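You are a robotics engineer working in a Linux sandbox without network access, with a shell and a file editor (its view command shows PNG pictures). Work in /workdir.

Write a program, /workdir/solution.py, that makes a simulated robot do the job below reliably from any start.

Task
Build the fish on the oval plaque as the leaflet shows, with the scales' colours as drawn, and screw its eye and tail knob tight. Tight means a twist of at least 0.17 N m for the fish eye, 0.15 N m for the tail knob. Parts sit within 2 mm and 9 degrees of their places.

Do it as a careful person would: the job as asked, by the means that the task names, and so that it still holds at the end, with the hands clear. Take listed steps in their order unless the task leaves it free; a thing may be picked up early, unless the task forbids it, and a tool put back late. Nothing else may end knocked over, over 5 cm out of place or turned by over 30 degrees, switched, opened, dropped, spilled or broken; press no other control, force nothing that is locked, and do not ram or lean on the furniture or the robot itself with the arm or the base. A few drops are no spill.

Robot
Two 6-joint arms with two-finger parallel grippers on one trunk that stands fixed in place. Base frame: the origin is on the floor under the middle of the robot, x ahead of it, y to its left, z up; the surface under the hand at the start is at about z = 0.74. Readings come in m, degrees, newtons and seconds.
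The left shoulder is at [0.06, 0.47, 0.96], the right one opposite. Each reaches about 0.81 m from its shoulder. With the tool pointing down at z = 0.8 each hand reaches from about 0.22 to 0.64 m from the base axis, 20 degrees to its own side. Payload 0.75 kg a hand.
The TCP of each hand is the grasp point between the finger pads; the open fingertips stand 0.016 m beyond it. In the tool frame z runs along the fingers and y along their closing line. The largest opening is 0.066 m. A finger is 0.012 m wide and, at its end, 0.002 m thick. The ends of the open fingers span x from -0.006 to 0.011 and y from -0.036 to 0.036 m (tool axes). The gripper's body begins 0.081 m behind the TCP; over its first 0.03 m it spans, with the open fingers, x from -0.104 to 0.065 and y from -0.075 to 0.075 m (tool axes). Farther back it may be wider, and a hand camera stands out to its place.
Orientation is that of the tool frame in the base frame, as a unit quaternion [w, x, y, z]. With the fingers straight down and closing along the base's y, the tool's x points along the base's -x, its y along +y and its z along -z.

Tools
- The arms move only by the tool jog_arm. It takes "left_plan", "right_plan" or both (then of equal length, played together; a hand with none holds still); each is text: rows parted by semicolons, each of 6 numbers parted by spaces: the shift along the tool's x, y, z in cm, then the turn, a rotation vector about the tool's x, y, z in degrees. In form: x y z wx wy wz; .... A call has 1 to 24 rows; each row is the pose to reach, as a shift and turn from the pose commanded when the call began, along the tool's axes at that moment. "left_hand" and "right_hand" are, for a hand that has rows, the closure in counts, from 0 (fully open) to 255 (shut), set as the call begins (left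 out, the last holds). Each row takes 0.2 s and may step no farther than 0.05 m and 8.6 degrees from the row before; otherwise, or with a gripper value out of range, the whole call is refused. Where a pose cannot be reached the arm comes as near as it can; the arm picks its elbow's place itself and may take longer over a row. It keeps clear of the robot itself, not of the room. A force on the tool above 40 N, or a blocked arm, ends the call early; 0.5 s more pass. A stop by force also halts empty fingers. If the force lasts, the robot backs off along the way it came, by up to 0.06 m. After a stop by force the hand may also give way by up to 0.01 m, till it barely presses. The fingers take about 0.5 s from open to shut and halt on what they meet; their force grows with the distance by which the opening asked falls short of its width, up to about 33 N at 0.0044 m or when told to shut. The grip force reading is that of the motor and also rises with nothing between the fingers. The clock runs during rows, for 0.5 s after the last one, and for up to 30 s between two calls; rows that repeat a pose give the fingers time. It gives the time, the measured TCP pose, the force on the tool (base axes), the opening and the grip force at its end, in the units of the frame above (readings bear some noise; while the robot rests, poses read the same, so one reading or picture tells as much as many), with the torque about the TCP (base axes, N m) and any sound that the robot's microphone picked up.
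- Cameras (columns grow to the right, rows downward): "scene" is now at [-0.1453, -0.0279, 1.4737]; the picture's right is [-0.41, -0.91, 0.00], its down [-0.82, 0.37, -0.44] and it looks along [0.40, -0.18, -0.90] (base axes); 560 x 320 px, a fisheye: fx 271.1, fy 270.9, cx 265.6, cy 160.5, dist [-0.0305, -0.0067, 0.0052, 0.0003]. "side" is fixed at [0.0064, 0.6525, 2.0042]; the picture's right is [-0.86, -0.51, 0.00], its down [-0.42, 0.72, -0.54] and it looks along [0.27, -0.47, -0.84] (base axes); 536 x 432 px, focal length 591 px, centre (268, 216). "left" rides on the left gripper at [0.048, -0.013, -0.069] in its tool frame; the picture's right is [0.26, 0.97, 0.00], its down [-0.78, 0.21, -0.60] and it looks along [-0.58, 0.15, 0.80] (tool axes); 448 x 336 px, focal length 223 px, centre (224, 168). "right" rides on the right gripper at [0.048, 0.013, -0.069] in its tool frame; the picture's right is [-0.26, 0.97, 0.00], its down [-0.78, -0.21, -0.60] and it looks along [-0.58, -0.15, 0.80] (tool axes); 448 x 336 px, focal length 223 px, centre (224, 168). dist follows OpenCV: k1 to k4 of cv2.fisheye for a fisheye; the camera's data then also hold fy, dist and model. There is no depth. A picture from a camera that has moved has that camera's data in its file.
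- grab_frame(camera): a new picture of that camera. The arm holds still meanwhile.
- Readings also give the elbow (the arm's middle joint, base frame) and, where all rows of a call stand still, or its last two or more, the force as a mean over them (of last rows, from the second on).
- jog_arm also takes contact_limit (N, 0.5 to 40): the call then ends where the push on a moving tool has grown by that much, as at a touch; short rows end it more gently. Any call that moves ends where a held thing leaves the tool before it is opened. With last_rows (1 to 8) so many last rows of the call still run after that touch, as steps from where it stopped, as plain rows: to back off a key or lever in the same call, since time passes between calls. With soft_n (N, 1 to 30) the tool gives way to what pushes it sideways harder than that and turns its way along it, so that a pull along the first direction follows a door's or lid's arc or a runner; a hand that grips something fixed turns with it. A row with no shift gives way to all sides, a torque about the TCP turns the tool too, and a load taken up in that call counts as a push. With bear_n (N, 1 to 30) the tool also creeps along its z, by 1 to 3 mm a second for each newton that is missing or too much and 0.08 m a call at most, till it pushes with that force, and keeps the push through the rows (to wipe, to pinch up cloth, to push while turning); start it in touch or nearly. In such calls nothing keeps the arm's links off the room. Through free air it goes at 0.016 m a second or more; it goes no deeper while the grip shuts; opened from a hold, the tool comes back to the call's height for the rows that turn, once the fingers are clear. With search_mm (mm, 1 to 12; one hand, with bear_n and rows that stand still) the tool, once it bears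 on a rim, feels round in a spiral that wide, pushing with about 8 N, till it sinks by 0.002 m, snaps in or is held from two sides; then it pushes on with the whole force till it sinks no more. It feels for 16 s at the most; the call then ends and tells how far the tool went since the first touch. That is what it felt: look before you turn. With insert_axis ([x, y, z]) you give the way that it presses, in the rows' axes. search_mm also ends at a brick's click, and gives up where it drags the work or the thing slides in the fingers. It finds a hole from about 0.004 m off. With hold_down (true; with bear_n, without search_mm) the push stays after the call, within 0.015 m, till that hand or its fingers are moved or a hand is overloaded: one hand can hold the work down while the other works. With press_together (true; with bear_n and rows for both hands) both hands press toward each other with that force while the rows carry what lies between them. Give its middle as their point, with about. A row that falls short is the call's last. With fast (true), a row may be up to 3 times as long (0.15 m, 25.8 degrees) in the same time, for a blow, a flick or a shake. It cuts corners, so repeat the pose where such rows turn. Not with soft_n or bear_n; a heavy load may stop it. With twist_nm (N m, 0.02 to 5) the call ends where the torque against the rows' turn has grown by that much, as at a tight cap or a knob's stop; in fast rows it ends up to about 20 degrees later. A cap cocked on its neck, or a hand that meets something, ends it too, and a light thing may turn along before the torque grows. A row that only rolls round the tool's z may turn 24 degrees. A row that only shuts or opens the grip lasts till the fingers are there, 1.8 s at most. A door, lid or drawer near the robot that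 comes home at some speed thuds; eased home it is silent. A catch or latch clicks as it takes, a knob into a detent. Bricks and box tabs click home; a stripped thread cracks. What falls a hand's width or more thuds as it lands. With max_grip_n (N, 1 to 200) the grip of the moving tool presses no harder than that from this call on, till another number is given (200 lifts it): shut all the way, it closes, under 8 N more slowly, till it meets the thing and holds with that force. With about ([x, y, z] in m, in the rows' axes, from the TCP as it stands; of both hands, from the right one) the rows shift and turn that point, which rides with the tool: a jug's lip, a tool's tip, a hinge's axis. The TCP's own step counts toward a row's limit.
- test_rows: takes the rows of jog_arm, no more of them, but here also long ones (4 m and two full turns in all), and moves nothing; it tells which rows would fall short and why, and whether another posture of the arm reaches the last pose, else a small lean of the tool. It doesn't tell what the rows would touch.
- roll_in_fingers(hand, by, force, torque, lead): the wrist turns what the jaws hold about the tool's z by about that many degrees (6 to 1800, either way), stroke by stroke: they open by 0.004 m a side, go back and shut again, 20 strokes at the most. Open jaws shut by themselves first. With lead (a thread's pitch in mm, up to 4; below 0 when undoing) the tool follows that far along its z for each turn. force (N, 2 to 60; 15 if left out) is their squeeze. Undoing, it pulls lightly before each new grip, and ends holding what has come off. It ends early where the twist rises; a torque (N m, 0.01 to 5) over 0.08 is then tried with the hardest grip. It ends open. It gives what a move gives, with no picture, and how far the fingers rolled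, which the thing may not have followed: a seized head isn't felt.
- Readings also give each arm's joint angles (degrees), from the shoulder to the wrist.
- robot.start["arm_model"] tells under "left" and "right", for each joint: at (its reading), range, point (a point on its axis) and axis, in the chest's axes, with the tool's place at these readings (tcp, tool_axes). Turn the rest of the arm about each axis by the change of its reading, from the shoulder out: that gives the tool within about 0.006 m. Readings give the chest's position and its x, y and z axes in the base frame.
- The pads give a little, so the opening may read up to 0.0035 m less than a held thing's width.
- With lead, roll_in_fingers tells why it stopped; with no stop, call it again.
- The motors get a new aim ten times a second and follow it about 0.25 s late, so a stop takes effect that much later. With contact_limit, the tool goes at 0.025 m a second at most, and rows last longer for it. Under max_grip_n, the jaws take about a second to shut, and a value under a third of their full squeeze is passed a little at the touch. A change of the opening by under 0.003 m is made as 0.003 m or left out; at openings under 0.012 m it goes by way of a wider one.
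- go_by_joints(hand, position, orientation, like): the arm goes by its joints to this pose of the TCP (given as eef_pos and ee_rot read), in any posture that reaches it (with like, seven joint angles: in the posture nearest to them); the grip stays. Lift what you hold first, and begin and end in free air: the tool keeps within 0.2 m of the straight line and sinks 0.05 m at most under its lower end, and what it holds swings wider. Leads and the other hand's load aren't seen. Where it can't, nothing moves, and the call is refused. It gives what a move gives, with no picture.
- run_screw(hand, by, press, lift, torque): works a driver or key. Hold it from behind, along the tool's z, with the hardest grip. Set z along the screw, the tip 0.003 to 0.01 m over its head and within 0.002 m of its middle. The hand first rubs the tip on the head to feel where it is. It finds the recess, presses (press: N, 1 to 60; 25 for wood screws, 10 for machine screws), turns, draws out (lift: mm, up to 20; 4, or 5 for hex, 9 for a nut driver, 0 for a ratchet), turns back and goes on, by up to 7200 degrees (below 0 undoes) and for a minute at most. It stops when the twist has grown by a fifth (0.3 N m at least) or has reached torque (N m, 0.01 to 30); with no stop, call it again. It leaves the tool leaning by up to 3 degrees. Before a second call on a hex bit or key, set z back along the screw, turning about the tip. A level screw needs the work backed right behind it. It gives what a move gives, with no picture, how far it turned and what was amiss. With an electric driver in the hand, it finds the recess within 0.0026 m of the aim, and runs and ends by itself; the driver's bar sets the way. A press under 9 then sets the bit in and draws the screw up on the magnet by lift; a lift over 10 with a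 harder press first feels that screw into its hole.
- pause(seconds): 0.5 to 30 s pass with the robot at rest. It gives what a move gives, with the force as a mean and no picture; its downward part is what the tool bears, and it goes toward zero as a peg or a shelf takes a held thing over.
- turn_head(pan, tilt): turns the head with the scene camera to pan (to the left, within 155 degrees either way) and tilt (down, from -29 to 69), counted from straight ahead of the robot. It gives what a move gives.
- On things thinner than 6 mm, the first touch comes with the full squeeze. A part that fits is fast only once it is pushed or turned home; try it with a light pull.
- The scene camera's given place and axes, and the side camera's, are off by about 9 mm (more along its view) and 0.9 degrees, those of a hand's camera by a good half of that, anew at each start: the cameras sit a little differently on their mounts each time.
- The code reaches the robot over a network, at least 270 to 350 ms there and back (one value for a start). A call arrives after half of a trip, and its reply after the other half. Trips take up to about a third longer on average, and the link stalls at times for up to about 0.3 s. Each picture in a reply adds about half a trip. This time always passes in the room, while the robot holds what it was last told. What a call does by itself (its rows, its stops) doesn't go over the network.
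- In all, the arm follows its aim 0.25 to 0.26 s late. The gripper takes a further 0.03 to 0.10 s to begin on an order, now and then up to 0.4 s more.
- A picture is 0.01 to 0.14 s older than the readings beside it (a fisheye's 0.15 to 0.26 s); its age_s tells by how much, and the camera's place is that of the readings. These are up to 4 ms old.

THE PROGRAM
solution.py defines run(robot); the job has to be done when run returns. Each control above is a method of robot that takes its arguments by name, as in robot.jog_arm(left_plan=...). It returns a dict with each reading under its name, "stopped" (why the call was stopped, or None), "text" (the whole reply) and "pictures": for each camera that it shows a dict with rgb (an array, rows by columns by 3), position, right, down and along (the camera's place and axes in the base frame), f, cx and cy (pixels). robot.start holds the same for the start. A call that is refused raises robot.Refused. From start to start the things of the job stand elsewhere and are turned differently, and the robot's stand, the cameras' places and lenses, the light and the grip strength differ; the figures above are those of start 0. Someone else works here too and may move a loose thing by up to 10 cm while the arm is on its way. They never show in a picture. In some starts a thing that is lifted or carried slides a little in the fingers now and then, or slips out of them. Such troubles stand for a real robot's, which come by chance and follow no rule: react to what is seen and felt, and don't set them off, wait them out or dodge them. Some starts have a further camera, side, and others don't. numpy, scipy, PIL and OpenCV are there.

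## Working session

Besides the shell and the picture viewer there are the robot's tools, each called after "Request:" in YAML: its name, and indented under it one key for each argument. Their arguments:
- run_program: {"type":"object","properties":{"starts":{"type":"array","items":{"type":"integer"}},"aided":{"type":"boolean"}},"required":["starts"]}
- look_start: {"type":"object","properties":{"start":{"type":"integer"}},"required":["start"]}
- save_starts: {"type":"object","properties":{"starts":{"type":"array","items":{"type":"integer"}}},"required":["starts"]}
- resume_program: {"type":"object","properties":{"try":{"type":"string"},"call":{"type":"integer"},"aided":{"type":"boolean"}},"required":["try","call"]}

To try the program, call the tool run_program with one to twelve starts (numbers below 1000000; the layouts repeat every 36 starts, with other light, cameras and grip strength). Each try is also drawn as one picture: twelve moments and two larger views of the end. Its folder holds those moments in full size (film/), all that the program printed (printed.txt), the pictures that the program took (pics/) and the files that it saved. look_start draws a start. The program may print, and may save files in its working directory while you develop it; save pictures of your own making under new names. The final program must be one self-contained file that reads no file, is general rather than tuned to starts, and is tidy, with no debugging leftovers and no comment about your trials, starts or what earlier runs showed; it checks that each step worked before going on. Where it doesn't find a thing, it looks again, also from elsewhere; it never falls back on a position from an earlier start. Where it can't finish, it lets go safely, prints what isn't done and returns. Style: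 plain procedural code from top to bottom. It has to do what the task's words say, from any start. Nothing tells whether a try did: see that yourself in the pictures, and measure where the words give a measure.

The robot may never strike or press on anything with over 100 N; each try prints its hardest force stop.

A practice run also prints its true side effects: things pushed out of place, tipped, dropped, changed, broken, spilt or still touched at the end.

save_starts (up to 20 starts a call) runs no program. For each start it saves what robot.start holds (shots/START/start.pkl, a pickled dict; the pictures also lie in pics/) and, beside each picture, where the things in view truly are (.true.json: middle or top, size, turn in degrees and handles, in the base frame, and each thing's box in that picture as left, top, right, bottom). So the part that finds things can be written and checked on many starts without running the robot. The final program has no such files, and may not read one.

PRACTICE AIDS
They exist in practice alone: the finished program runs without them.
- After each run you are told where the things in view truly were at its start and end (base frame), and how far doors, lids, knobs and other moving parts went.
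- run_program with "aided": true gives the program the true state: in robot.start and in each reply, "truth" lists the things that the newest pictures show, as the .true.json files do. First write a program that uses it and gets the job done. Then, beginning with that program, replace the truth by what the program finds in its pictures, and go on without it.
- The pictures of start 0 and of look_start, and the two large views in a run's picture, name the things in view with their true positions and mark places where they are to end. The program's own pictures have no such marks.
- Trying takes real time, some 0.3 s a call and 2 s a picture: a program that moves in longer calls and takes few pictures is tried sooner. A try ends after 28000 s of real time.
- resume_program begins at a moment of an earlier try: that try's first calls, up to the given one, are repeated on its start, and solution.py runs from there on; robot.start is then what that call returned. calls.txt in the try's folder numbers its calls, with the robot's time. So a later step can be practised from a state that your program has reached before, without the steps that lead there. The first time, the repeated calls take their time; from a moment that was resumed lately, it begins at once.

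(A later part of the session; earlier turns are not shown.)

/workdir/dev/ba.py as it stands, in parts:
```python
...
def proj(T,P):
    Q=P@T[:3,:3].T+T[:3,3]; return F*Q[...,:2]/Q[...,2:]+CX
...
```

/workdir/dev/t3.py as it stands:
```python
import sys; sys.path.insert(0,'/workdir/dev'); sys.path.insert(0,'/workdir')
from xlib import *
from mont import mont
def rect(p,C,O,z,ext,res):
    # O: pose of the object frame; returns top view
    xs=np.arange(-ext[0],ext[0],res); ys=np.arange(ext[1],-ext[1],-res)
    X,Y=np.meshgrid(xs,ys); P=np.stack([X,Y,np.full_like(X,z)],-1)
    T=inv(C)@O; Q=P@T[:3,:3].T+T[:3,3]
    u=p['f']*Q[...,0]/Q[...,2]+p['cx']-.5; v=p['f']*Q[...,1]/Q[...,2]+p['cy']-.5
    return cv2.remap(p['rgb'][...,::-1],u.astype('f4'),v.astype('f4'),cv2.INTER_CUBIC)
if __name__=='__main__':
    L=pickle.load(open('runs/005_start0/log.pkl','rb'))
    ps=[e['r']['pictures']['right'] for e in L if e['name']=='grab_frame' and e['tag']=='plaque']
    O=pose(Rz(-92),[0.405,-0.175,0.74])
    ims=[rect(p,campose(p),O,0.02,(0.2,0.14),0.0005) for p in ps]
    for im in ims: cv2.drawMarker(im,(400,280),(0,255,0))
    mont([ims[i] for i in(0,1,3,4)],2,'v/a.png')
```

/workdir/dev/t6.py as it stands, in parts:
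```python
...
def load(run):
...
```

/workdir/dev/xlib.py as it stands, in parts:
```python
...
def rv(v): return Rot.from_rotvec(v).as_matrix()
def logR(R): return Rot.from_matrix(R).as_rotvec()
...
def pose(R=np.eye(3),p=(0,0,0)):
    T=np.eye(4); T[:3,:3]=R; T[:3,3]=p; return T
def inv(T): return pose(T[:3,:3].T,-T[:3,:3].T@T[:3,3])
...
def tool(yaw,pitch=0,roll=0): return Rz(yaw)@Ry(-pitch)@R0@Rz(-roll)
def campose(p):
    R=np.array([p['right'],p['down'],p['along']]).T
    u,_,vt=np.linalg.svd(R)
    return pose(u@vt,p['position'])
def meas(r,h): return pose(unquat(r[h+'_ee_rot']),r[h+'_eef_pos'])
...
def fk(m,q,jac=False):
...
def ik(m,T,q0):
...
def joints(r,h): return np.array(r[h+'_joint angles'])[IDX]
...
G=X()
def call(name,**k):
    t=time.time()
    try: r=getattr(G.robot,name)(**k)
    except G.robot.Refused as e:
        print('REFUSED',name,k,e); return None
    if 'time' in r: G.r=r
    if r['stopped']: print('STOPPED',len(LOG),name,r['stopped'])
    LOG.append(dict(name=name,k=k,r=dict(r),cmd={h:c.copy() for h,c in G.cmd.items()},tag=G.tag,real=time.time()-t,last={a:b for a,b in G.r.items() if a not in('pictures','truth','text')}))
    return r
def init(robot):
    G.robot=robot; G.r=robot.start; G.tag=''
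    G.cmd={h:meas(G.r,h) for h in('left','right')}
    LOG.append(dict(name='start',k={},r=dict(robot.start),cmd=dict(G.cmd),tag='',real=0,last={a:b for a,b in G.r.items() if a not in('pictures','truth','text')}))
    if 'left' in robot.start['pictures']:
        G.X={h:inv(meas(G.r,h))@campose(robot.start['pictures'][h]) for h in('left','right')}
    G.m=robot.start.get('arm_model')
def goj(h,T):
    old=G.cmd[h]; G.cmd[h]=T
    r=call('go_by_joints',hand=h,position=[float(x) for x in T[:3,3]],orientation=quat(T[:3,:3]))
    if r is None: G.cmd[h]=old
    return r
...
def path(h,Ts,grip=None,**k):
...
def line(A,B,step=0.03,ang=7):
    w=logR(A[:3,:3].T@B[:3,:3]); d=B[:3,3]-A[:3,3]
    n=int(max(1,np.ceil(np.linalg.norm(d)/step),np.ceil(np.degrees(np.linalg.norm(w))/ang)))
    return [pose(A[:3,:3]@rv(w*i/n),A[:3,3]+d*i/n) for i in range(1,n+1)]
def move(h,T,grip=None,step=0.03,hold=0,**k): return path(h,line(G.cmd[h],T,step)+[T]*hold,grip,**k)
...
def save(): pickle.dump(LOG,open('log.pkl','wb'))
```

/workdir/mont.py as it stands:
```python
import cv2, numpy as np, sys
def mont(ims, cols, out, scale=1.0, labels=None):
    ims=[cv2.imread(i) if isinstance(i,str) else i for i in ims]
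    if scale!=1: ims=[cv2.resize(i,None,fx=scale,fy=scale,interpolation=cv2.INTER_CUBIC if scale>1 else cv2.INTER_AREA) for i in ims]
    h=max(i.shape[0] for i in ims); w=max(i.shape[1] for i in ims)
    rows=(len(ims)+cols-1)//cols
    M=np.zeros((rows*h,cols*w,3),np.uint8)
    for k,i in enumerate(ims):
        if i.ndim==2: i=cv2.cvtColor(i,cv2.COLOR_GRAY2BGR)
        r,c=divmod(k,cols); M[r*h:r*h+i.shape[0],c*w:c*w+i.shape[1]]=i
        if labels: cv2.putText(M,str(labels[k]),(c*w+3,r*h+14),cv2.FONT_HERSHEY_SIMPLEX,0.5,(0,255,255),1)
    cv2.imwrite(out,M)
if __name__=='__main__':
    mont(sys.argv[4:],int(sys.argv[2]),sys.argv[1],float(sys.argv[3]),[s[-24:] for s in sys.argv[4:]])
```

View /workdir/v/a.png

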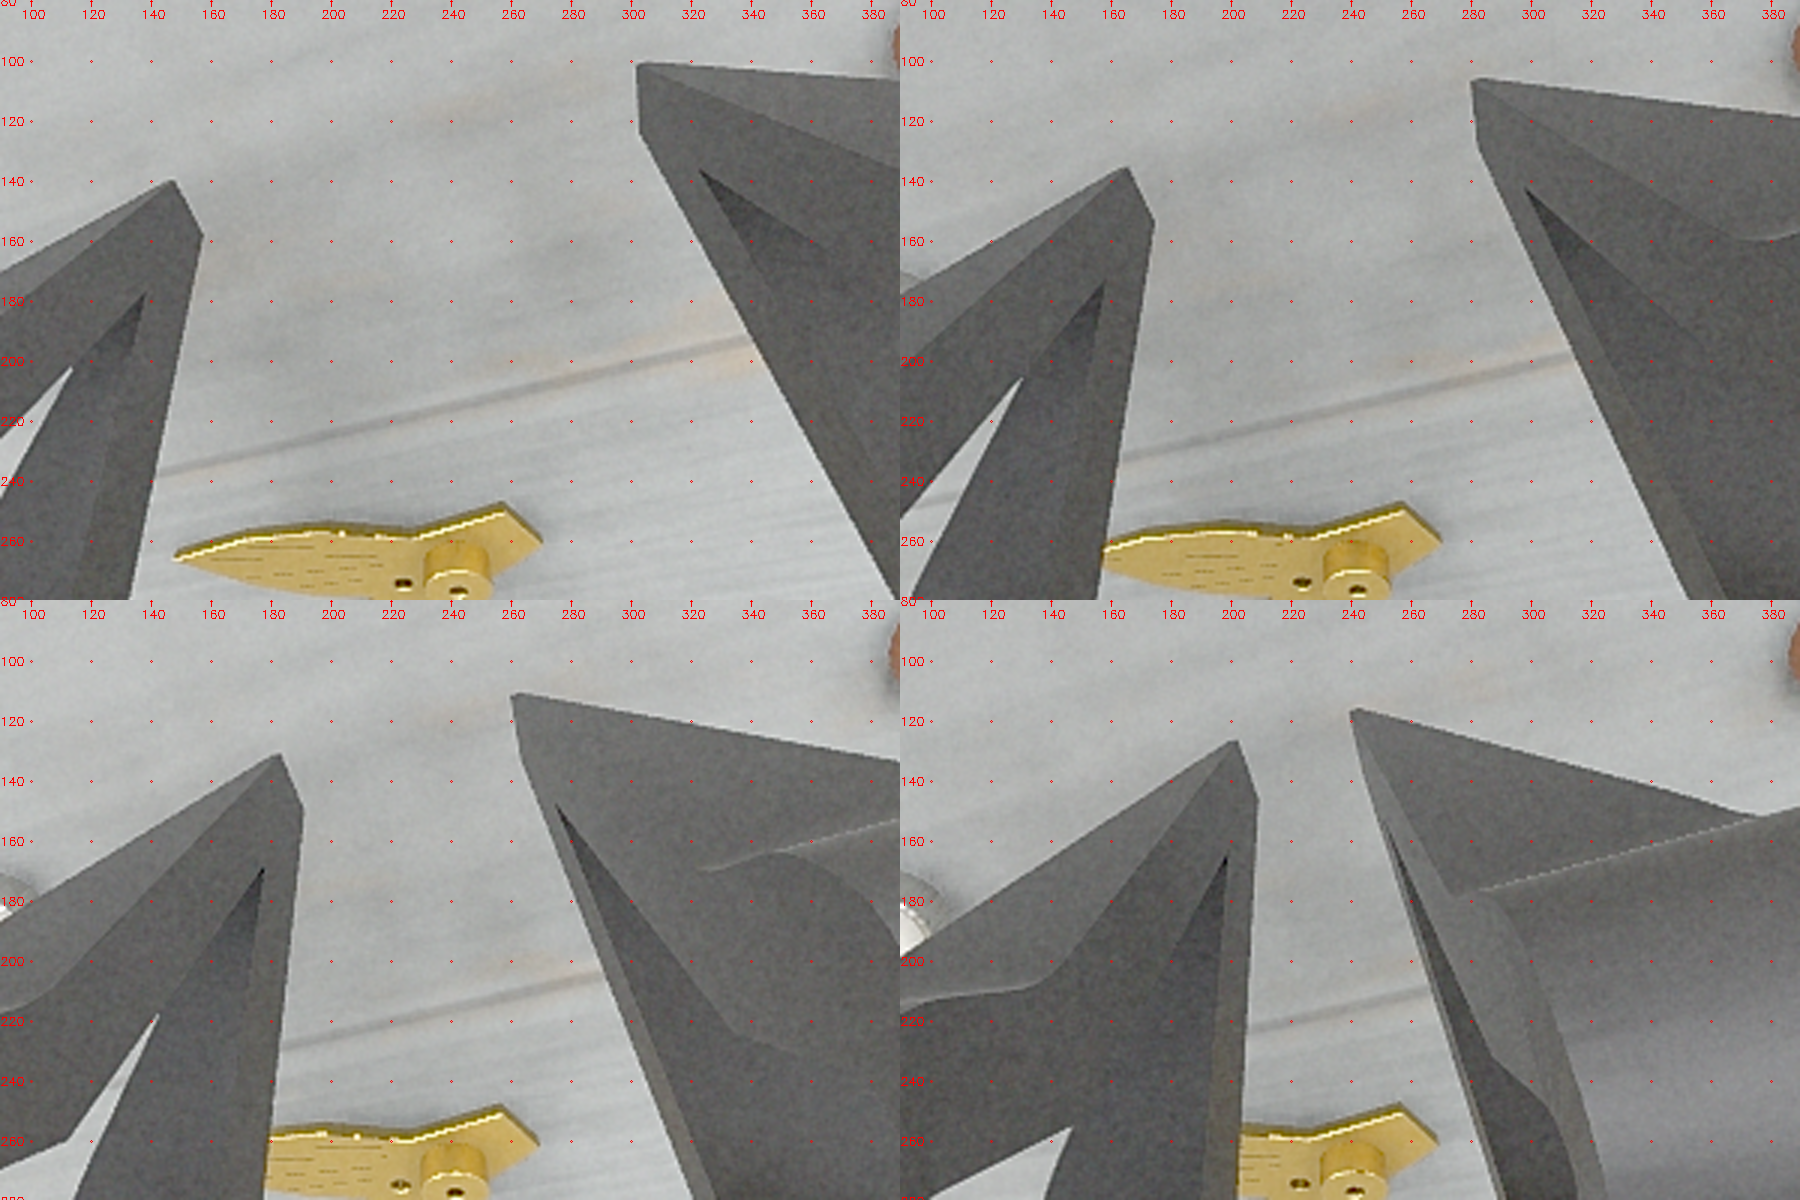

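```bash
cd /workdir; cat > dev/t7.py <<'E'
import sys; sys.path.insert(0,'/workdir/dev'); sys.path.insert(0,'/workdir')
from ba import *
np.set_printoptions(suppress=True,linewidth=200)
# a_front,a_rear,t,zt,b_front,b_rear,T
g0=np.array([6,6,1.5,16,14,14,12,0.])
def fm(g,w):
    af,ar,t,zt,bf,br,T,y0=g*.001; P=[];D=[]; y=w/2+y0
    for s in(1,-1):
        for A,B,ts in(((bf,y+T,zt-.03),(af,y+t,zt),np.linspace(0,.93,10)),((af,y,zt),(-ar,y,zt),np.linspace(.2,.8,6)),((-ar,y,zt),(-br,y,zt-.03),np.linspace(.07,1.3,12))):
            A=np.array(A)*[1,s,1];B=np.array(B)*[1,s,1]
            P+=[A+(B-A)*k for k in ts]; D+=[(B-A)*s]*len(ts)
    return np.array(P),np.array(D)
def ms(im,T,P,D,rng):
    u=proj(T,P); t=proj(T,P+D*1e-3)-u; t/=np.linalg.norm(t,axis=1)[:,None]; n=np.c_[-t[:,1],t[:,0]]
    s=np.arange(-rng-1,rng+1.01,.125); q=u[:,None]+n[:,None]*s[None,:,None]
    pr=map_coordinates(np.minimum(im,70) if rng>3 else im,[q[...,1],q[...,0]],order=3,mode='nearest')
    ed=pr[:,12:-4]-pr[:,4:-12]; k=ed.argmax(1)
    return (ed.max(1)>(3 if rng>3 else 8))&(k>0)&(k<ed.shape[1]-1)&(u>3).all(1)&(u<[444,332]).all(1),u+n*s[8:-8][k][:,None],n
def gray(p): return cv2.GaussianBlur(p['rgb'].astype('f4').mean(2),(0,0),.7)
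sets=[]
for s in range(36):
    d=pickle.load(open(f'shots/{s}/start.pkl','rb'))
    for h in('left','right'): sets.append((inv(meas(d,h))@campose(d['pictures'][h]),[(gray(d['pictures'][h]),d[h+'_width'])]))
for e in pickle.load(open('runs/006_start0/log.pkl','rb')):
    if e['name']=='grab_frame' and e['tag']=='fingers':
        h=e['k']['camera']
        if e['last'][h+'_width']>.01: sets[h=='right'][1].append((gray(e['r']['pictures'][h]),e['last'][h+'_width']))
SC=np.array([.003]*3+[.005]*3)
def TT(X,x): return inv(pose(rv(x[3:]*SC[3:])@X[:3,:3],X[:3,3]+x[:3]*SC[:3]))
xs=np.zeros((len(sets),6)); g=g0.copy()
for rng in(30,20,12,8,5,3,3,2):
    Hs=0;bs=0;allr=[]
    for i,(X,ims) in enumerate(sets):
        M=[ms(im,TT(X,xs[i]),*fm(g,w),rng) for im,w in ims]
        sg=.15*rng
        def res(x,g): return np.r_[np.concatenate([((proj(TT(X,x),fm(g,w)[0])-u)*n).sum(1)[ok] for (im,w),(ok,u,n) in zip(ims,M)])/sg,x]
        for it in range(3):
            r=res(xs[i],g); W=1/(1+r**2); W[-6:]=1
            J=np.array([(res(xs[i]+e*1e-4,g)-r)/1e-4 for e in np.eye(6)]).T
            xs[i]-=np.linalg.solve(J.T*W@J,J.T*W@r)
        r=res(xs[i],g); Jg=np.array([(res(xs[i],g+e*1e-4)-r)/1e-4 for e in np.eye(len(g))]).T
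        Q=np.diag(W)-(J.T*W).T@np.linalg.solve(J.T*W@J,J.T*W)
        Hs=Hs+Jg.T@Q@Jg; bs=bs+Jg.T@Q@r; allr.append(np.median(abs(r[:-6]))*sg)
    g-=np.linalg.solve(Hs+np.eye(len(g))*1,bs)
    print(g.round(2),np.median(allr).round(3),np.max(allr).round(2))
print((xs*SC).std(0)*[1000,1000,1000,57,57,57],(xs*SC).mean(0)*[1000,1000,1000,57,57,57],abs(xs*SC).max(0)*[1000,1000,1000,57,57,57])
for s in(0,1,6): print(s,(xs[2*s:2*s+2]*SC*[1000,1000,1000,57,57,57]).round(2))
E
python3 dev/t7.py
```

```text
[ 6.89  3.75  0.9  16.94 14.09  9.64 11.43  1.39] 2.299 11.7
[ 7.57  2.5  -0.23 18.24 14.52  8.14 10.72  1.37] 0.706 2.21
[ 8.24  2.03 -1.25 18.5  15.03  7.58 10.21  1.25] 0.418 0.98
[ 8.56  1.85 -1.87 18.6  15.35  7.38  9.69  1.22] 0.357 0.88
[ 8.66  1.8  -1.92 18.73 15.57  7.31  9.03  1.23] 0.292 0.57
[ 8.76  2.23 -1.84 19.65 15.84  7.52  8.14  1.28] 0.348 0.5
[ 8.84  2.34 -2.02 19.82 15.79  7.67  8.17  1.27] 0.209 0.42
[ 8.79  2.37 -1.88 19.87 15.79  7.75  8.08  1.27] 0.154 0.31
[3.85508907 3.87612681 4.62594612 0.93441027 0.25633493 0.29633773] [ 0.12519178  0.72647383 -0.0728749  -0.01367693 -0.04299201 -0.00820484] [ 9.29272543  9.12756026 11.04070175  1.43149153  0.64050118  0.93939882]
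0 [[-1.64  0.04 -0.44  1.15  0.64  0.42]
 [ 0.64 -2.58 -1.4  -1.28  0.3  -0.26]]
1 [[-2.48  0.27  5.85  1.12  0.14  0.04]
 [-6.44  2.5  -2.46 -1.21 -0.6  -0.26]]
6 [[ 6.21  0.69 -7.35  1.07  0.   -0.15]
 [-2.37  2.57  0.92 -0.57 -0.37 -0.03]]
```

```bash
cd /workdir; python3 - <<'E'
s=open('dev/t7.py').read()
s=s.replace("g0=np.array([6,6,1.5,16,14,14,12,0.])","g0=np.array([8,3,1.,16,15,9,12,0.,1.,0,0])")
s=s.replace("af,ar,t,zt,bf,br,T,y0=g*.001","af,ar,t,zt,bf,br,T,y0,sl,ax,az=g*.001").replace("(-br,y,zt-.03)","(-br,y+sl,zt-.03)").replace("A=np.array(A)*[1,s,1];B=np.array(B)*[1,s,1]","A=np.array(A)*[1,s,1]+[s*ax,0,s*az];B=np.array(B)*[1,s,1]+[s*ax,0,s*az]").replace("(30,20,12,8,5,3,3,2)","(30,20,12,8,5,3,3,2,2,2)")
open('dev/t7.py','w').write(s)
E
python3 dev/t7.py
```

```text
[ 8.68  1.    1.27 15.59 15.38 10.33 12.87  0.26  2.17 -0.19  0.43] 0.747 2.51
[ 8.78  0.42  1.56 15.86 15.36 10.7  13.79  0.19  2.64 -0.23  0.47] 0.357 1.45
[ 8.71  0.48  1.78 16.16 15.25 10.84 14.13  0.29  2.69 -0.16  0.31] 0.247 0.7
[ 8.65  0.58  1.77 16.35 15.18 10.96 14.06  0.36  2.69 -0.09  0.17] 0.216 0.58
[ 8.64  0.64  1.69 16.44 15.13 11.01 14.03  0.39  2.69 -0.05  0.06] 0.2 0.47
[ 8.99  0.67  2.25 16.33 15.26 11.25 14.66  0.04  2.85 -0.    0.  ] 0.239 0.39
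[ 9.07  0.64  2.2  16.21 15.29 11.22 14.74  0.    2.85  0.   -0.02] 0.087 0.17
[ 9.11  0.62  2.18 16.15 15.3  11.23 14.77 -0.01  2.87  0.02 -0.05] 0.078 0.13
[ 9.12  0.61  2.19 16.14 15.31 11.22 14.78 -0.01  2.87  0.02 -0.06] 0.089 0.13
[ 9.12  0.61  2.16 16.14 15.31 11.21 14.76 -0.01  2.87  0.02 -0.06] 0.104 0.13
[4.06317811 3.64100338 4.53326747 0.28373378 0.23619747 0.29808732] [-0.00110169  0.7024139   0.00296654 -0.02011965 -0.00301828 -0.02166201] [ 9.65798689  9.79417943 10.89633723  0.89533941  0.5732575   0.75495325]
0 [[-1.69 -2.84  0.31 -0.63  0.49 -0.06]
 [ 0.79 -0.63 -0.88 -0.06  0.1  -0.01]]
1 [[-2.73 -1.55  5.77 -0.23  0.27 -0.15]
 [-7.29  4.66 -2.34  0.22 -0.24 -0.01]]
6 [[ 6.41 -0.56 -6.93  0.17 -0.13 -0.18]
 [-2.44  2.59  0.79 -0.15 -0.33 -0.29]]
```

```bash
cd /workdir; cat > dev/t8.py <<'E'
import sys; sys.path.insert(0,'/workdir/dev'); sys.path.insert(0,'/workdir')
from ba import *
L=pickle.load(open('runs/006_start0/log.pkl','rb'))
def P(i): return list(L[i]['r']['pictures'].values())[0]
def crop(i,cx,cy,r,S=440): return cv2.resize(P(i)['rgb'][cy-r:cy+r,cx-r:cx+r,::-1],(S,S),interpolation=cv2.INTER_CUBIC)
mont([crop(115,224,66,36),crop(117,210,88,36),crop(137,192,60,40),crop(135,228,72,40),crop(33,210,70,25),crop(55,212,72,25),crop(13,222,85,45),crop(75,235,85,45)],4,'v/a.png')
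E
python3 dev/t8.py
```

```text
(no output)
```

View /workdir/v/a.png

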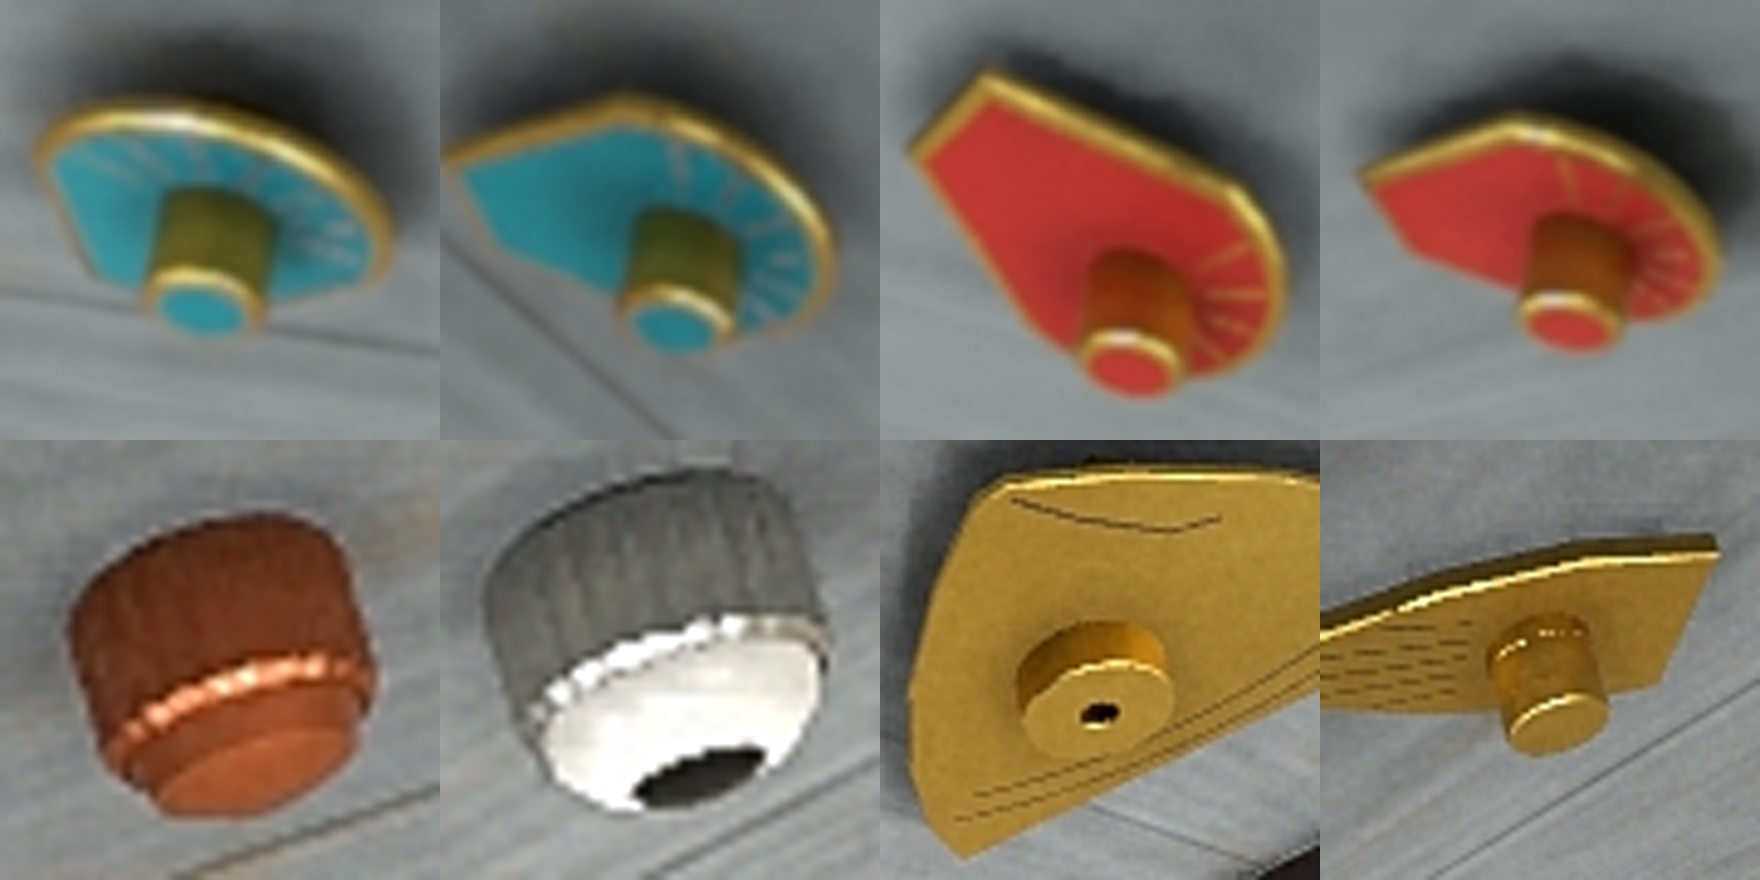

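```bash
cd /workdir; sed -i "s/print('REFUSED',name,k,e)/print('REFUSED',name,e)/" dev/xlib.py; cat > dev/e4.py <<'E'
def run(robot):
    init(robot)
    h='right'; m=G.m[h]
    T0=pose(tool(40,0,0),[.4,-.18,0.87])
    goj(h,T0)
    q0=ik(m,T0,joints(G.r,h)); q=q0.copy()
    def step(d,n=1,hold=0,**k):
        path(h,[fk(m,q+np.array(d)*(i+1)/n) for i in range(n)]+[fk(m,q+np.array(d))]*hold,**k); q[:]+=d
    for j in(4,2,1,3,0):
        G.tag='j%d'%j
        for i in range(8): step(np.eye(6)[j]*.15)
    G.tag='tiny'
    for i in range(8): step(np.ones(6)*.03)
    G.tag='slow'
    for i in range(8): step(np.ones(6)*.2,5)
    G.tag='dither'
    rng=np.random.default_rng(0)
    for k in range(12):
        q[:]=q0+rng.normal(0,1,6)*[2,2,2,2,2,5]
        path(h,line(G.cmd[h],fk(m,q)))
        n=10 if k<6 else 6
        path(h,[fk(m,q+(-1)**i*(1-i/n)*np.array([.5,-1.8,1.2,.8,.8,.8])) for i in range(n+1)])
    G.tag='down'
    for k in range(6):
        move(h,pose(tool(90,0,0),[.4,-.18,0.87]))
        for z in(.85,.84,.83): move(h,pose(tool(90,0,0),[.4,-.18,z]),step=.02 if k<3 else .003)
    print(os.getcwd(),os.cpu_count(),os.path.exists('/workdir/dev'))
    save()
E
cat dev/xlib.py dev/e4.py > solution.py; cat > dev/t4.py <<'E'
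import sys; sys.path.insert(0,'/workdir/dev'); sys.path.insert(0,'/workdir')
from xlib import *
np.set_printoptions(suppress=True,linewidth=200,formatter={'float':lambda x:'%5.2f'%x})
L=pickle.load(open(sys.argv[1]+'/log.pkl','rb'))
m=L[0]['r']['arm_model']; h='right'
def fine(r):
    q=joints(r,h); T,J=fk(m[h],q,True); M=meas(r,h)
    A=np.r_[np.radians(J)/np.array([1e-4]*3+[6e-4]*3)[:,None],np.eye(6)/.03]
    b=np.r_[(M-T)[:3,3]/1e-4,logR(M[:3,:3]@T[:3,:3].T)/6e-4,np.zeros(6)]
    return q+np.linalg.lstsq(A,b,rcond=None)[0]
prev=fine(L[0]['r'])
for i,e in enumerate(L[1:]):
    q=fine(e['r']); qc=ik(m[h],e['cmd'][h],q)
    if e['tag'][:1]=='j': j=int(e['tag'][1]); print(e['tag'],'%.2f/%.2f'%((q-prev)[j],(qc-q)[j]),'oth %.2f'%abs(np.delete(q-prev,j)).max(),end='; ')
    elif e['tag']!='dither' or e['k']['right_plan'].count(';')>4: print(e['tag'],'cmd-q',qc-q,'tcp',(meas(e['r'],h)-e['cmd'][h])[:3,3]*1000)
    prev=q
E
```

```text
(no output)
```

Request:
run_program:
  starts: [1]
  aided: true

```text
start 1: the program ran to its end; ended at 148 s after 105 calls; force stops 0; side effects: none; picture: runs/008_start1/film.png
truly, at the start (base frame, m): oval plaque middle [0.375, -0.248, 0.764], turned -90.0 degrees; fish tail middle [0.531, -0.577, 0.748], turned 68.0 degrees; fish fin middle [0.519, -0.732, 0.749], turned 41.0 degrees; fish fin middle [0.409, -0.743, 0.749], turned 25.0 degrees; teal fish scale middle [0.492, 0.259, 0.75], turned 64.0 degrees; red fish scale middle [0.415, 0.272, 0.75], turned 160.0 degrees; red fish scale middle [0.334, 0.104, 0.75], turned 89.0 degrees; white fish scale middle [0.4, -0.024, 0.751], turned -92.0 degrees; teal fish scale middle [0.469, 0.023, 0.751], turned -41.0 degrees; white fish scale middle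 [0.265, 0.05, 0.75], turned 168.0 degrees; teal fish scale middle [0.471, 0.114, 0.75], turned -74.0 degrees; red fish scale middle [0.334, 0.226, 0.75], turned -138.0 degrees; red fish scale middle [0.242, 0.123, 0.75], turned -18.0 degrees; teal fish scale middle [0.55, 0.086, 0.75], turned 81.0 degrees; red fish scale middle [0.334, 0.026, 0.751], turned -63.0 degrees; white fish scale middle [0.398, 0.137, 0.75], turned -110.0 degrees
truly, at the end (base frame, m): oval plaque middle [0.375, -0.248, 0.764], turned -90.0 degrees; fish tail middle [0.531, -0.577, 0.748], turned 68.0 degrees; fish fin middle [0.519, -0.732, 0.749], turned 41.0 degrees; fish fin middle [0.409, -0.743, 0.749], turned 25.0 degrees; teal fish scale middle [0.492, 0.259, 0.75], turned 64.0 degrees; red fish scale middle [0.415, 0.272, 0.75], turned 160.0 degrees; red fish scale middle [0.334, 0.104, 0.75], turned 89.0 degrees; white fish scale middle [0.4, -0.024, 0.751], turned -92.0 degrees; teal fish scale middle [0.469, 0.023, 0.751], turned -41.0 degrees; white fish scale middle [0.265, 0.05, 0.75], turned 168.0 degrees; teal fish scale middle [0.471, 0.114, 0.75], turned -74.0 degrees; red fish scale middle [0.334, 0.226, 0.75], turned -138.0 degrees; red fish scale middle [0.242, 0.123, 0.75], turned -18.0 degrees; teal fish scale middle [0.55, 0.086, 0.75], turned 81.0 degrees; red fish scale middle [0.334, 0.026, 0.751], turned -63.0 degrees; white fish scale middle [0.398, 0.137, 0.75], turned -110.0 degrees
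/workdir/runs/008_start1 2 True
```

```bash
cd /workdir; python3 dev/t4.py runs/008_start1
```

```text
 cmd-q [-0.12 -0.19 -0.04  0.11 -0.19 -0.67] tcp [-1.30 -0.40 -1.60]
j4 -0.01/-0.04 oth 0.57; j4 -0.07/0.19 oth 0.24; j4 -0.00/0.34 oth 0.21; j4 -0.00/0.49 oth 0.01; j4 0.60/0.04 oth 0.12; j4 0.00/0.19 oth 0.00; j4 0.01/0.33 oth 0.03; j4 0.00/0.48 oth 0.02; j2 0.04/-0.27 oth 0.68; j2 -0.07/-0.04 oth 0.08; j2 0.01/0.10 oth 0.01; j2 0.21/0.04 oth 0.27; j2 0.38/-0.19 oth 0.20; j2 0.13/-0.17 oth 0.11; j2 0.06/-0.08 oth 0.11; j2 0.20/-0.13 oth 0.04; j1 0.02/-0.38 oth 0.10; j1 0.02/-0.25 oth 0.04; j1 0.34/-0.44 oth 0.19; j1 0.03/-0.31 oth 0.11; j1 0.19/-0.35 oth 0.11; j1 0.22/-0.42 oth 0.21; j1 0.02/-0.29 oth 0.02; j1 0.01/-0.15 oth 0.24; j3 -0.02/0.15 oth 0.05; j3 0.17/0.14 oth 0.12; j3 0.09/0.19 oth 0.26; j3 0.14/0.20 oth 0.09; j3 0.00/0.35 oth 0.01; j3 0.01/0.49 oth 0.02; j3 0.39/0.25 oth 0.05; j3 0.39/0.02 oth 0.23; j0 0.01/0.10 oth 0.01; j0 0.01/0.24 oth 0.01; j0 0.15/0.24 oth 0.02; j0 0.25/0.14 oth 0.25; j0 0.20/0.09 oth 0.03; j0 0.05/0.20 oth 0.04; j0 0.32/0.03 oth 0.13; j0 0.11/0.07 oth 0.06; tiny cmd-q [ 0.10 -0.50 -0.35  0.12  0.19 -0.06] tcp [-1.09 -2.49 -5.31]
tiny cmd-q [ 0.10 -0.52 -0.29  0.05  0.07 -0.08] tcp [-1.32 -2.40 -5.16]
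tiny cmd-q [ 0.12 -0.54 -0.26  0.09  0.08 -0.06] tcp [-0.95 -2.41 -5.21]
tiny cmd-q [ 0.14 -0.53 -0.22  0.12  0.12 -0.03] tcp [-0.48 -2.32 -4.97]
tiny cmd-q [ 0.12 -0.50 -0.19  0.15  0.15 -0.02] tcp [-0.21 -2.03 -4.62]
tiny cmd-q [ 0.15 -0.51 -0.15  0.14  0.14 -0.03] tcp [ 0.06 -2.04 -4.38]
tiny cmd-q [ 0.16 -0.49 -0.13  0.10  0.19  0.07] tcp [ 0.23 -1.85 -4.23]
tiny cmd-q [ 0.18 -0.47 -0.12  0.12  0.22  0.10] tcp [ 0.50 -1.96 -4.09]
slow cmd-q [ 0.12 -0.31 -0.04  0.29  0.23  0.14] tcp [ 1.14 -1.41 -2.61]
slow cmd-q [ 0.02 -0.48  0.01  0.15  0.15  0.06] tcp [ 0.19 -0.73 -3.56]
slow cmd-q [ 0.04 -0.28 -0.13  0.35  0.27  0.07] tcp [ 0.54 -1.42 -2.74]
slow cmd-q [ 0.16 -0.32 -0.12  0.11  0.14  0.05] tcp [ 0.30 -1.69 -2.95]
slow cmd-q [ 0.07 -0.40 -0.24  0.29  0.32  0.04] tcp [-0.03 -1.84 -3.99]
slow cmd-q [-0.00 -0.43 -0.16  0.43  0.36  0.02] tcp [ 0.34 -1.46 -3.96]
slow cmd-q [ 0.16 -0.36 -0.19  0.13  0.25  0.27] tcp [ 0.31 -1.96 -3.45]
slow cmd-q [ 0.00 -0.41 -0.04  0.35  0.29  0.16] tcp [ 0.69 -0.93 -3.27]
dither cmd-q [-0.03 -0.88 -0.61 -0.08  0.19  0.06] tcp [-3.80 -2.64 -9.52]
dither cmd-q [ 0.08 -1.05 -0.34  0.04  0.09  0.00] tcp [-2.18 -2.98 -10.01]
dither cmd-q [-0.09 -0.95 -0.33 -0.08  0.01  0.04] tcp [-3.17 -1.04 -9.32]
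dither cmd-q [ 0.02 -0.93 -0.41  0.05  0.06 -0.02] tcp [-2.81 -2.93 -9.02]
dither cmd-q [ 0.04 -1.29 -0.02  0.10  0.17  0.02] tcp [-0.79 -1.49 -10.32]
dither cmd-q [-0.06 -0.94 -0.24 -0.05 -0.13 -0.05] tcp [-3.01 -1.51 -8.48]
dither cmd-q [-0.03 -0.77 -0.65  0.07  0.19 -0.13] tcp [-3.52 -2.87 -8.90]
dither cmd-q [-0.06 -0.84 -0.41  0.01  0.13 -0.08] tcp [-3.03 -2.17 -8.03]
dither cmd-q [-0.03 -0.98 -0.15 -0.02 -0.12 -0.01] tcp [-2.65 -2.14 -8.02]
dither cmd-q [ 0.09 -0.92 -0.47 -0.06  0.03 -0.01] tcp [-3.17 -3.10 -9.23]
dither cmd-q [ 0.01 -0.95 -0.25 -0.10  0.06  0.03] tcp [-2.30 -1.62 -8.20]
dither cmd-q [ 0.01 -0.85 -0.50  0.10 -0.01 -0.02] tcp [-3.35 -3.73 -8.43]
down cmd-q [-0.13 -1.78 -0.84  0.17  0.15 -0.36] tcp [-6.10 -4.50 -17.60]
down cmd-q [-0.12 -0.32  0.15  0.09 -0.12 -0.15] tcp [-0.50  0.40 -1.80]
down cmd-q [-0.11 -0.22 -0.14  0.09  0.06 -0.15] tcp [-1.30 -0.30 -2.30]
down cmd-q [-0.12 -0.11 -0.06  0.06 -0.09 -0.02] tcp [-1.20 -0.10 -1.10]
down cmd-q [-0.04 -1.95 -0.62  0.05  0.27 -0.06] tcp [-4.80 -3.80 -17.90]
down cmd-q [-0.09 -0.37  0.24  0.07 -0.12 -0.01] tcp [-0.10  0.50 -1.70]
down cmd-q [-0.11 -0.40  0.16  0.11 -0.12 -0.03] tcp [-0.60  0.10 -2.40]
down cmd-q [-0.10 -0.33  0.14  0.06 -0.08 -0.02] tcp [-0.50  0.30 -2.00]
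down cmd-q [-0.06 -1.85 -1.24  0.06  0.78 -0.03] tcp [-6.30 -5.00 -20.00]
down cmd-q [-0.09 -0.23 -0.17  0.10  0.08 -0.05] tcp [-1.20 -0.50 -2.60]
down cmd-q [-0.11 -0.42  0.14  0.09 -0.05 -0.06] tcp [-0.60  0.30 -2.60]
down cmd-q [-0.09 -0.34  0.05  0.05  0.03 -0.04] tcp [-0.60  0.10 -2.50]
down cmd-q [-0.05 -2.00 -0.89  0.05  0.59 -0.06] tcp [-5.30 -4.20 -19.50]
down cmd-q [-0.07 -0.30  0.06  0.04 -0.06 -0.07] tcp [-0.60  0.00 -2.10]
down cmd-q [-0.07 -0.18 -0.10  0.06  0.00 -0.04] tcp [-1.00 -0.50 -1.80]
down cmd-q [-0.11 -0.37  0.03  0.04  0.09 -0.05] tcp [-0.80  0.20 -2.70]
down cmd-q [-0.04 -1.93 -0.80  0.06  0.47 -0.06] tcp [-5.00 -4.10 -18.60]
down cmd-q [-0.05 -0.27  0.07  0.03 -0.12 -0.06] tcp [-0.60  0.00 -1.70]
down cmd-q [-0.06 -0.23  0.12  0.03 -0.20 -0.06] tcp [-0.50  0.10 -1.20]
down cmd-q [-0.05 -0.21 -0.06  0.03 -0.10 -0.06] tcp [-1.20 -0.60 -1.90]
down cmd-q [-0.03 -1.80 -1.21  0.06  0.68 -0.05] tcp [-6.20 -5.20 -19.40]
down cmd-q [-0.06 -0.27 -0.04  0.03 -0.02 -0.06] tcp [-0.90 -0.20 -2.20]
down cmd-q [-0.04 -0.14 -0.14  0.04 -0.04 -0.05] tcp [-1.10 -0.70 -1.70]
down cmd-q [-0.05 -0.22  0.02  0.03 -0.13 -0.06] tcp [-0.90 -0.30 -1.60]
```

```bash
cd /workdir; ls; ls dev runs v | head -100; cat dev/xlib.py
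```

```text
dev
mont.py
pics
runs
shots
solution.py
start0
stats.py
v
dev:
ba.py
ba0.pkl
e1.py
e2.py
e3.py
e4.py
t1.py
t2.py
t3.py
t4.py
t5.py
t6.py
t7.py
t8.py
xlib.py

runs:
003_start5
004_start0
005_start0
006_start0
007_start0
007_start1
007_start6
008_start1

v:
a.png
b.png
c.png
import numpy as np, pickle, time, os, sys, cv2
from scipy.spatial.transform import Rotation as Rot
LOG=[]
def quat(R):
    q=Rot.from_matrix(R).as_quat(); return [float(q[3]),float(q[0]),float(q[1]),float(q[2])]
def unquat(q): return Rot.from_quat([q[1],q[2],q[3],q[0]]).as_matrix()
def rv(v): return Rot.from_rotvec(v).as_matrix()
def logR(R): return Rot.from_matrix(R).as_rotvec()
def Rz(a): return rv([0,0,np.radians(a)])
def Ry(a): return rv([0,np.radians(a),0])
def Rx(a): return rv([np.radians(a),0,0])
def pose(R=np.eye(3),p=(0,0,0)):
    T=np.eye(4); T[:3,:3]=R; T[:3,3]=p; return T
def inv(T): return pose(T[:3,:3].T,-T[:3,:3].T@T[:3,3])
R0=np.diag([-1.,1,-1])
def tool(yaw,pitch=0,roll=0): return Rz(yaw)@Ry(-pitch)@R0@Rz(-roll)
def campose(p):
    R=np.array([p['right'],p['down'],p['along']]).T
    u,_,vt=np.linalg.svd(R)
    return pose(u@vt,p['position'])
def meas(r,h): return pose(unquat(r[h+'_ee_rot']),r[h+'_eef_pos'])
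IDX=[0,1,3,4,5,6]
def fk(m,q,jac=False):
    T=pose(p=[0,0,0.96]); ax=[];pt=[]
    for k,i in enumerate(IDX):
        a=np.array(m['axis'][i]); a=a/np.linalg.norm(a); p=np.array(m['point'][i])
        ax.append(T[:3,:3]@a); pt.append(T[:3,:3]@p+T[:3,3])
        R=rv(a*np.radians(q[k]-m['at'][i])); T=T@pose(R,p-R@p)
    R=np.array(m['tool_axes']).T; u,_,vt=np.linalg.svd(R)
    T=T@pose(u@vt,m['tcp'])
    if jac:
        return T,np.array([np.r_[np.cross(a,T[:3,3]-p),a] for a,p in zip(ax,pt)]).T
    return T
def ik(m,T,q0):
    q=np.array(q0,float)
    for it in range(50):
        F,J=fk(m,q,True)
        e=np.r_[T[:3,3]-F[:3,3],logR(T[:3,:3]@F[:3,:3].T)]
        if np.abs(e).max()<1e-7: break
        d=np.degrees(np.linalg.solve(J.T@J+1e-6*np.eye(6),J.T@e))
        q+=d*min(1,15/np.abs(d).max())
    return q
def joints(r,h): return np.array(r[h+'_joint angles'])[IDX]
class X: pass
G=X()
def call(name,**k):
    t=time.time()
    try: r=getattr(G.robot,name)(**k)
    except G.robot.Refused as e:
        print('REFUSED',name,e); return None
    if 'time' in r: G.r=r
    if r['stopped']: print('STOPPED',len(LOG),name,r['stopped'])
    LOG.append(dict(name=name,k=k,r=dict(r),cmd={h:c.copy() for h,c in G.cmd.items()},tag=G.tag,real=time.time()-t,last={a:b for a,b in G.r.items() if a not in('pictures','truth','text')}))
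    return r
def init(robot):
    G.robot=robot; G.r=robot.start; G.tag=''
    G.cmd={h:meas(G.r,h) for h in('left','right')}
    LOG.append(dict(name='start',k={},r=dict(robot.start),cmd=dict(G.cmd),tag='',real=0,last={a:b for a,b in G.r.items() if a not in('pictures','truth','text')}))
    if 'left' in robot.start['pictures']:
        G.X={h:inv(meas(G.r,h))@campose(robot.start['pictures'][h]) for h in('left','right')}
    G.m=robot.start.get('arm_model')
def goj(h,T):
    old=G.cmd[h]; G.cmd[h]=T
    r=call('go_by_joints',hand=h,position=[float(x) for x in T[:3,3]],orientation=quat(T[:3,:3]))
    if r is None: G.cmd[h]=old
    return r
def rows(h,Ts):
    out=[]
    for T in Ts:
        D=inv(G.cmd[h])@T
        out.append(' '.join('%.4f'%x for x in np.r_[D[:3,3]*100,np.degrees(logR(D[:3,:3]))]))
    return '; '.join(out)
def path(h,Ts,grip=None,**k):
    while Ts:
        part,Ts=Ts[:24],Ts[24:]
        a={h+'_plan':rows(h,part)}
        if grip is not None: a[h+'_hand']=grip
        old=G.cmd[h]; G.cmd[h]=part[-1]
        r=call('jog_arm',**a,**k)
        if r is None: G.cmd[h]=old; return None
    return r
def line(A,B,step=0.03,ang=7):
    w=logR(A[:3,:3].T@B[:3,:3]); d=B[:3,3]-A[:3,3]
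    n=int(max(1,np.ceil(np.linalg.norm(d)/step),np.ceil(np.degrees(np.linalg.norm(w))/ang)))
    return [pose(A[:3,:3]@rv(w*i/n),A[:3,3]+d*i/n) for i in range(1,n+1)]
def move(h,T,grip=None,step=0.03,hold=0,**k): return path(h,line(G.cmd[h],T,step)+[T]*hold,grip,**k)
def pic(h): return call('grab_frame',camera=h)['pictures'][h]
def aim(h,P,R,dist,px=(224,80)):
    d=np.array([(px[0]-224)/223.3,(px[1]-168)/223.3,1]); d*=dist/np.linalg.norm(d)
    return pose(R,np.array(P)-R@(G.X[h][:3,:3]@d+G.X[h][:3,3]))
def save(): pickle.dump(LOG,open('log.pkl','wb'))
```

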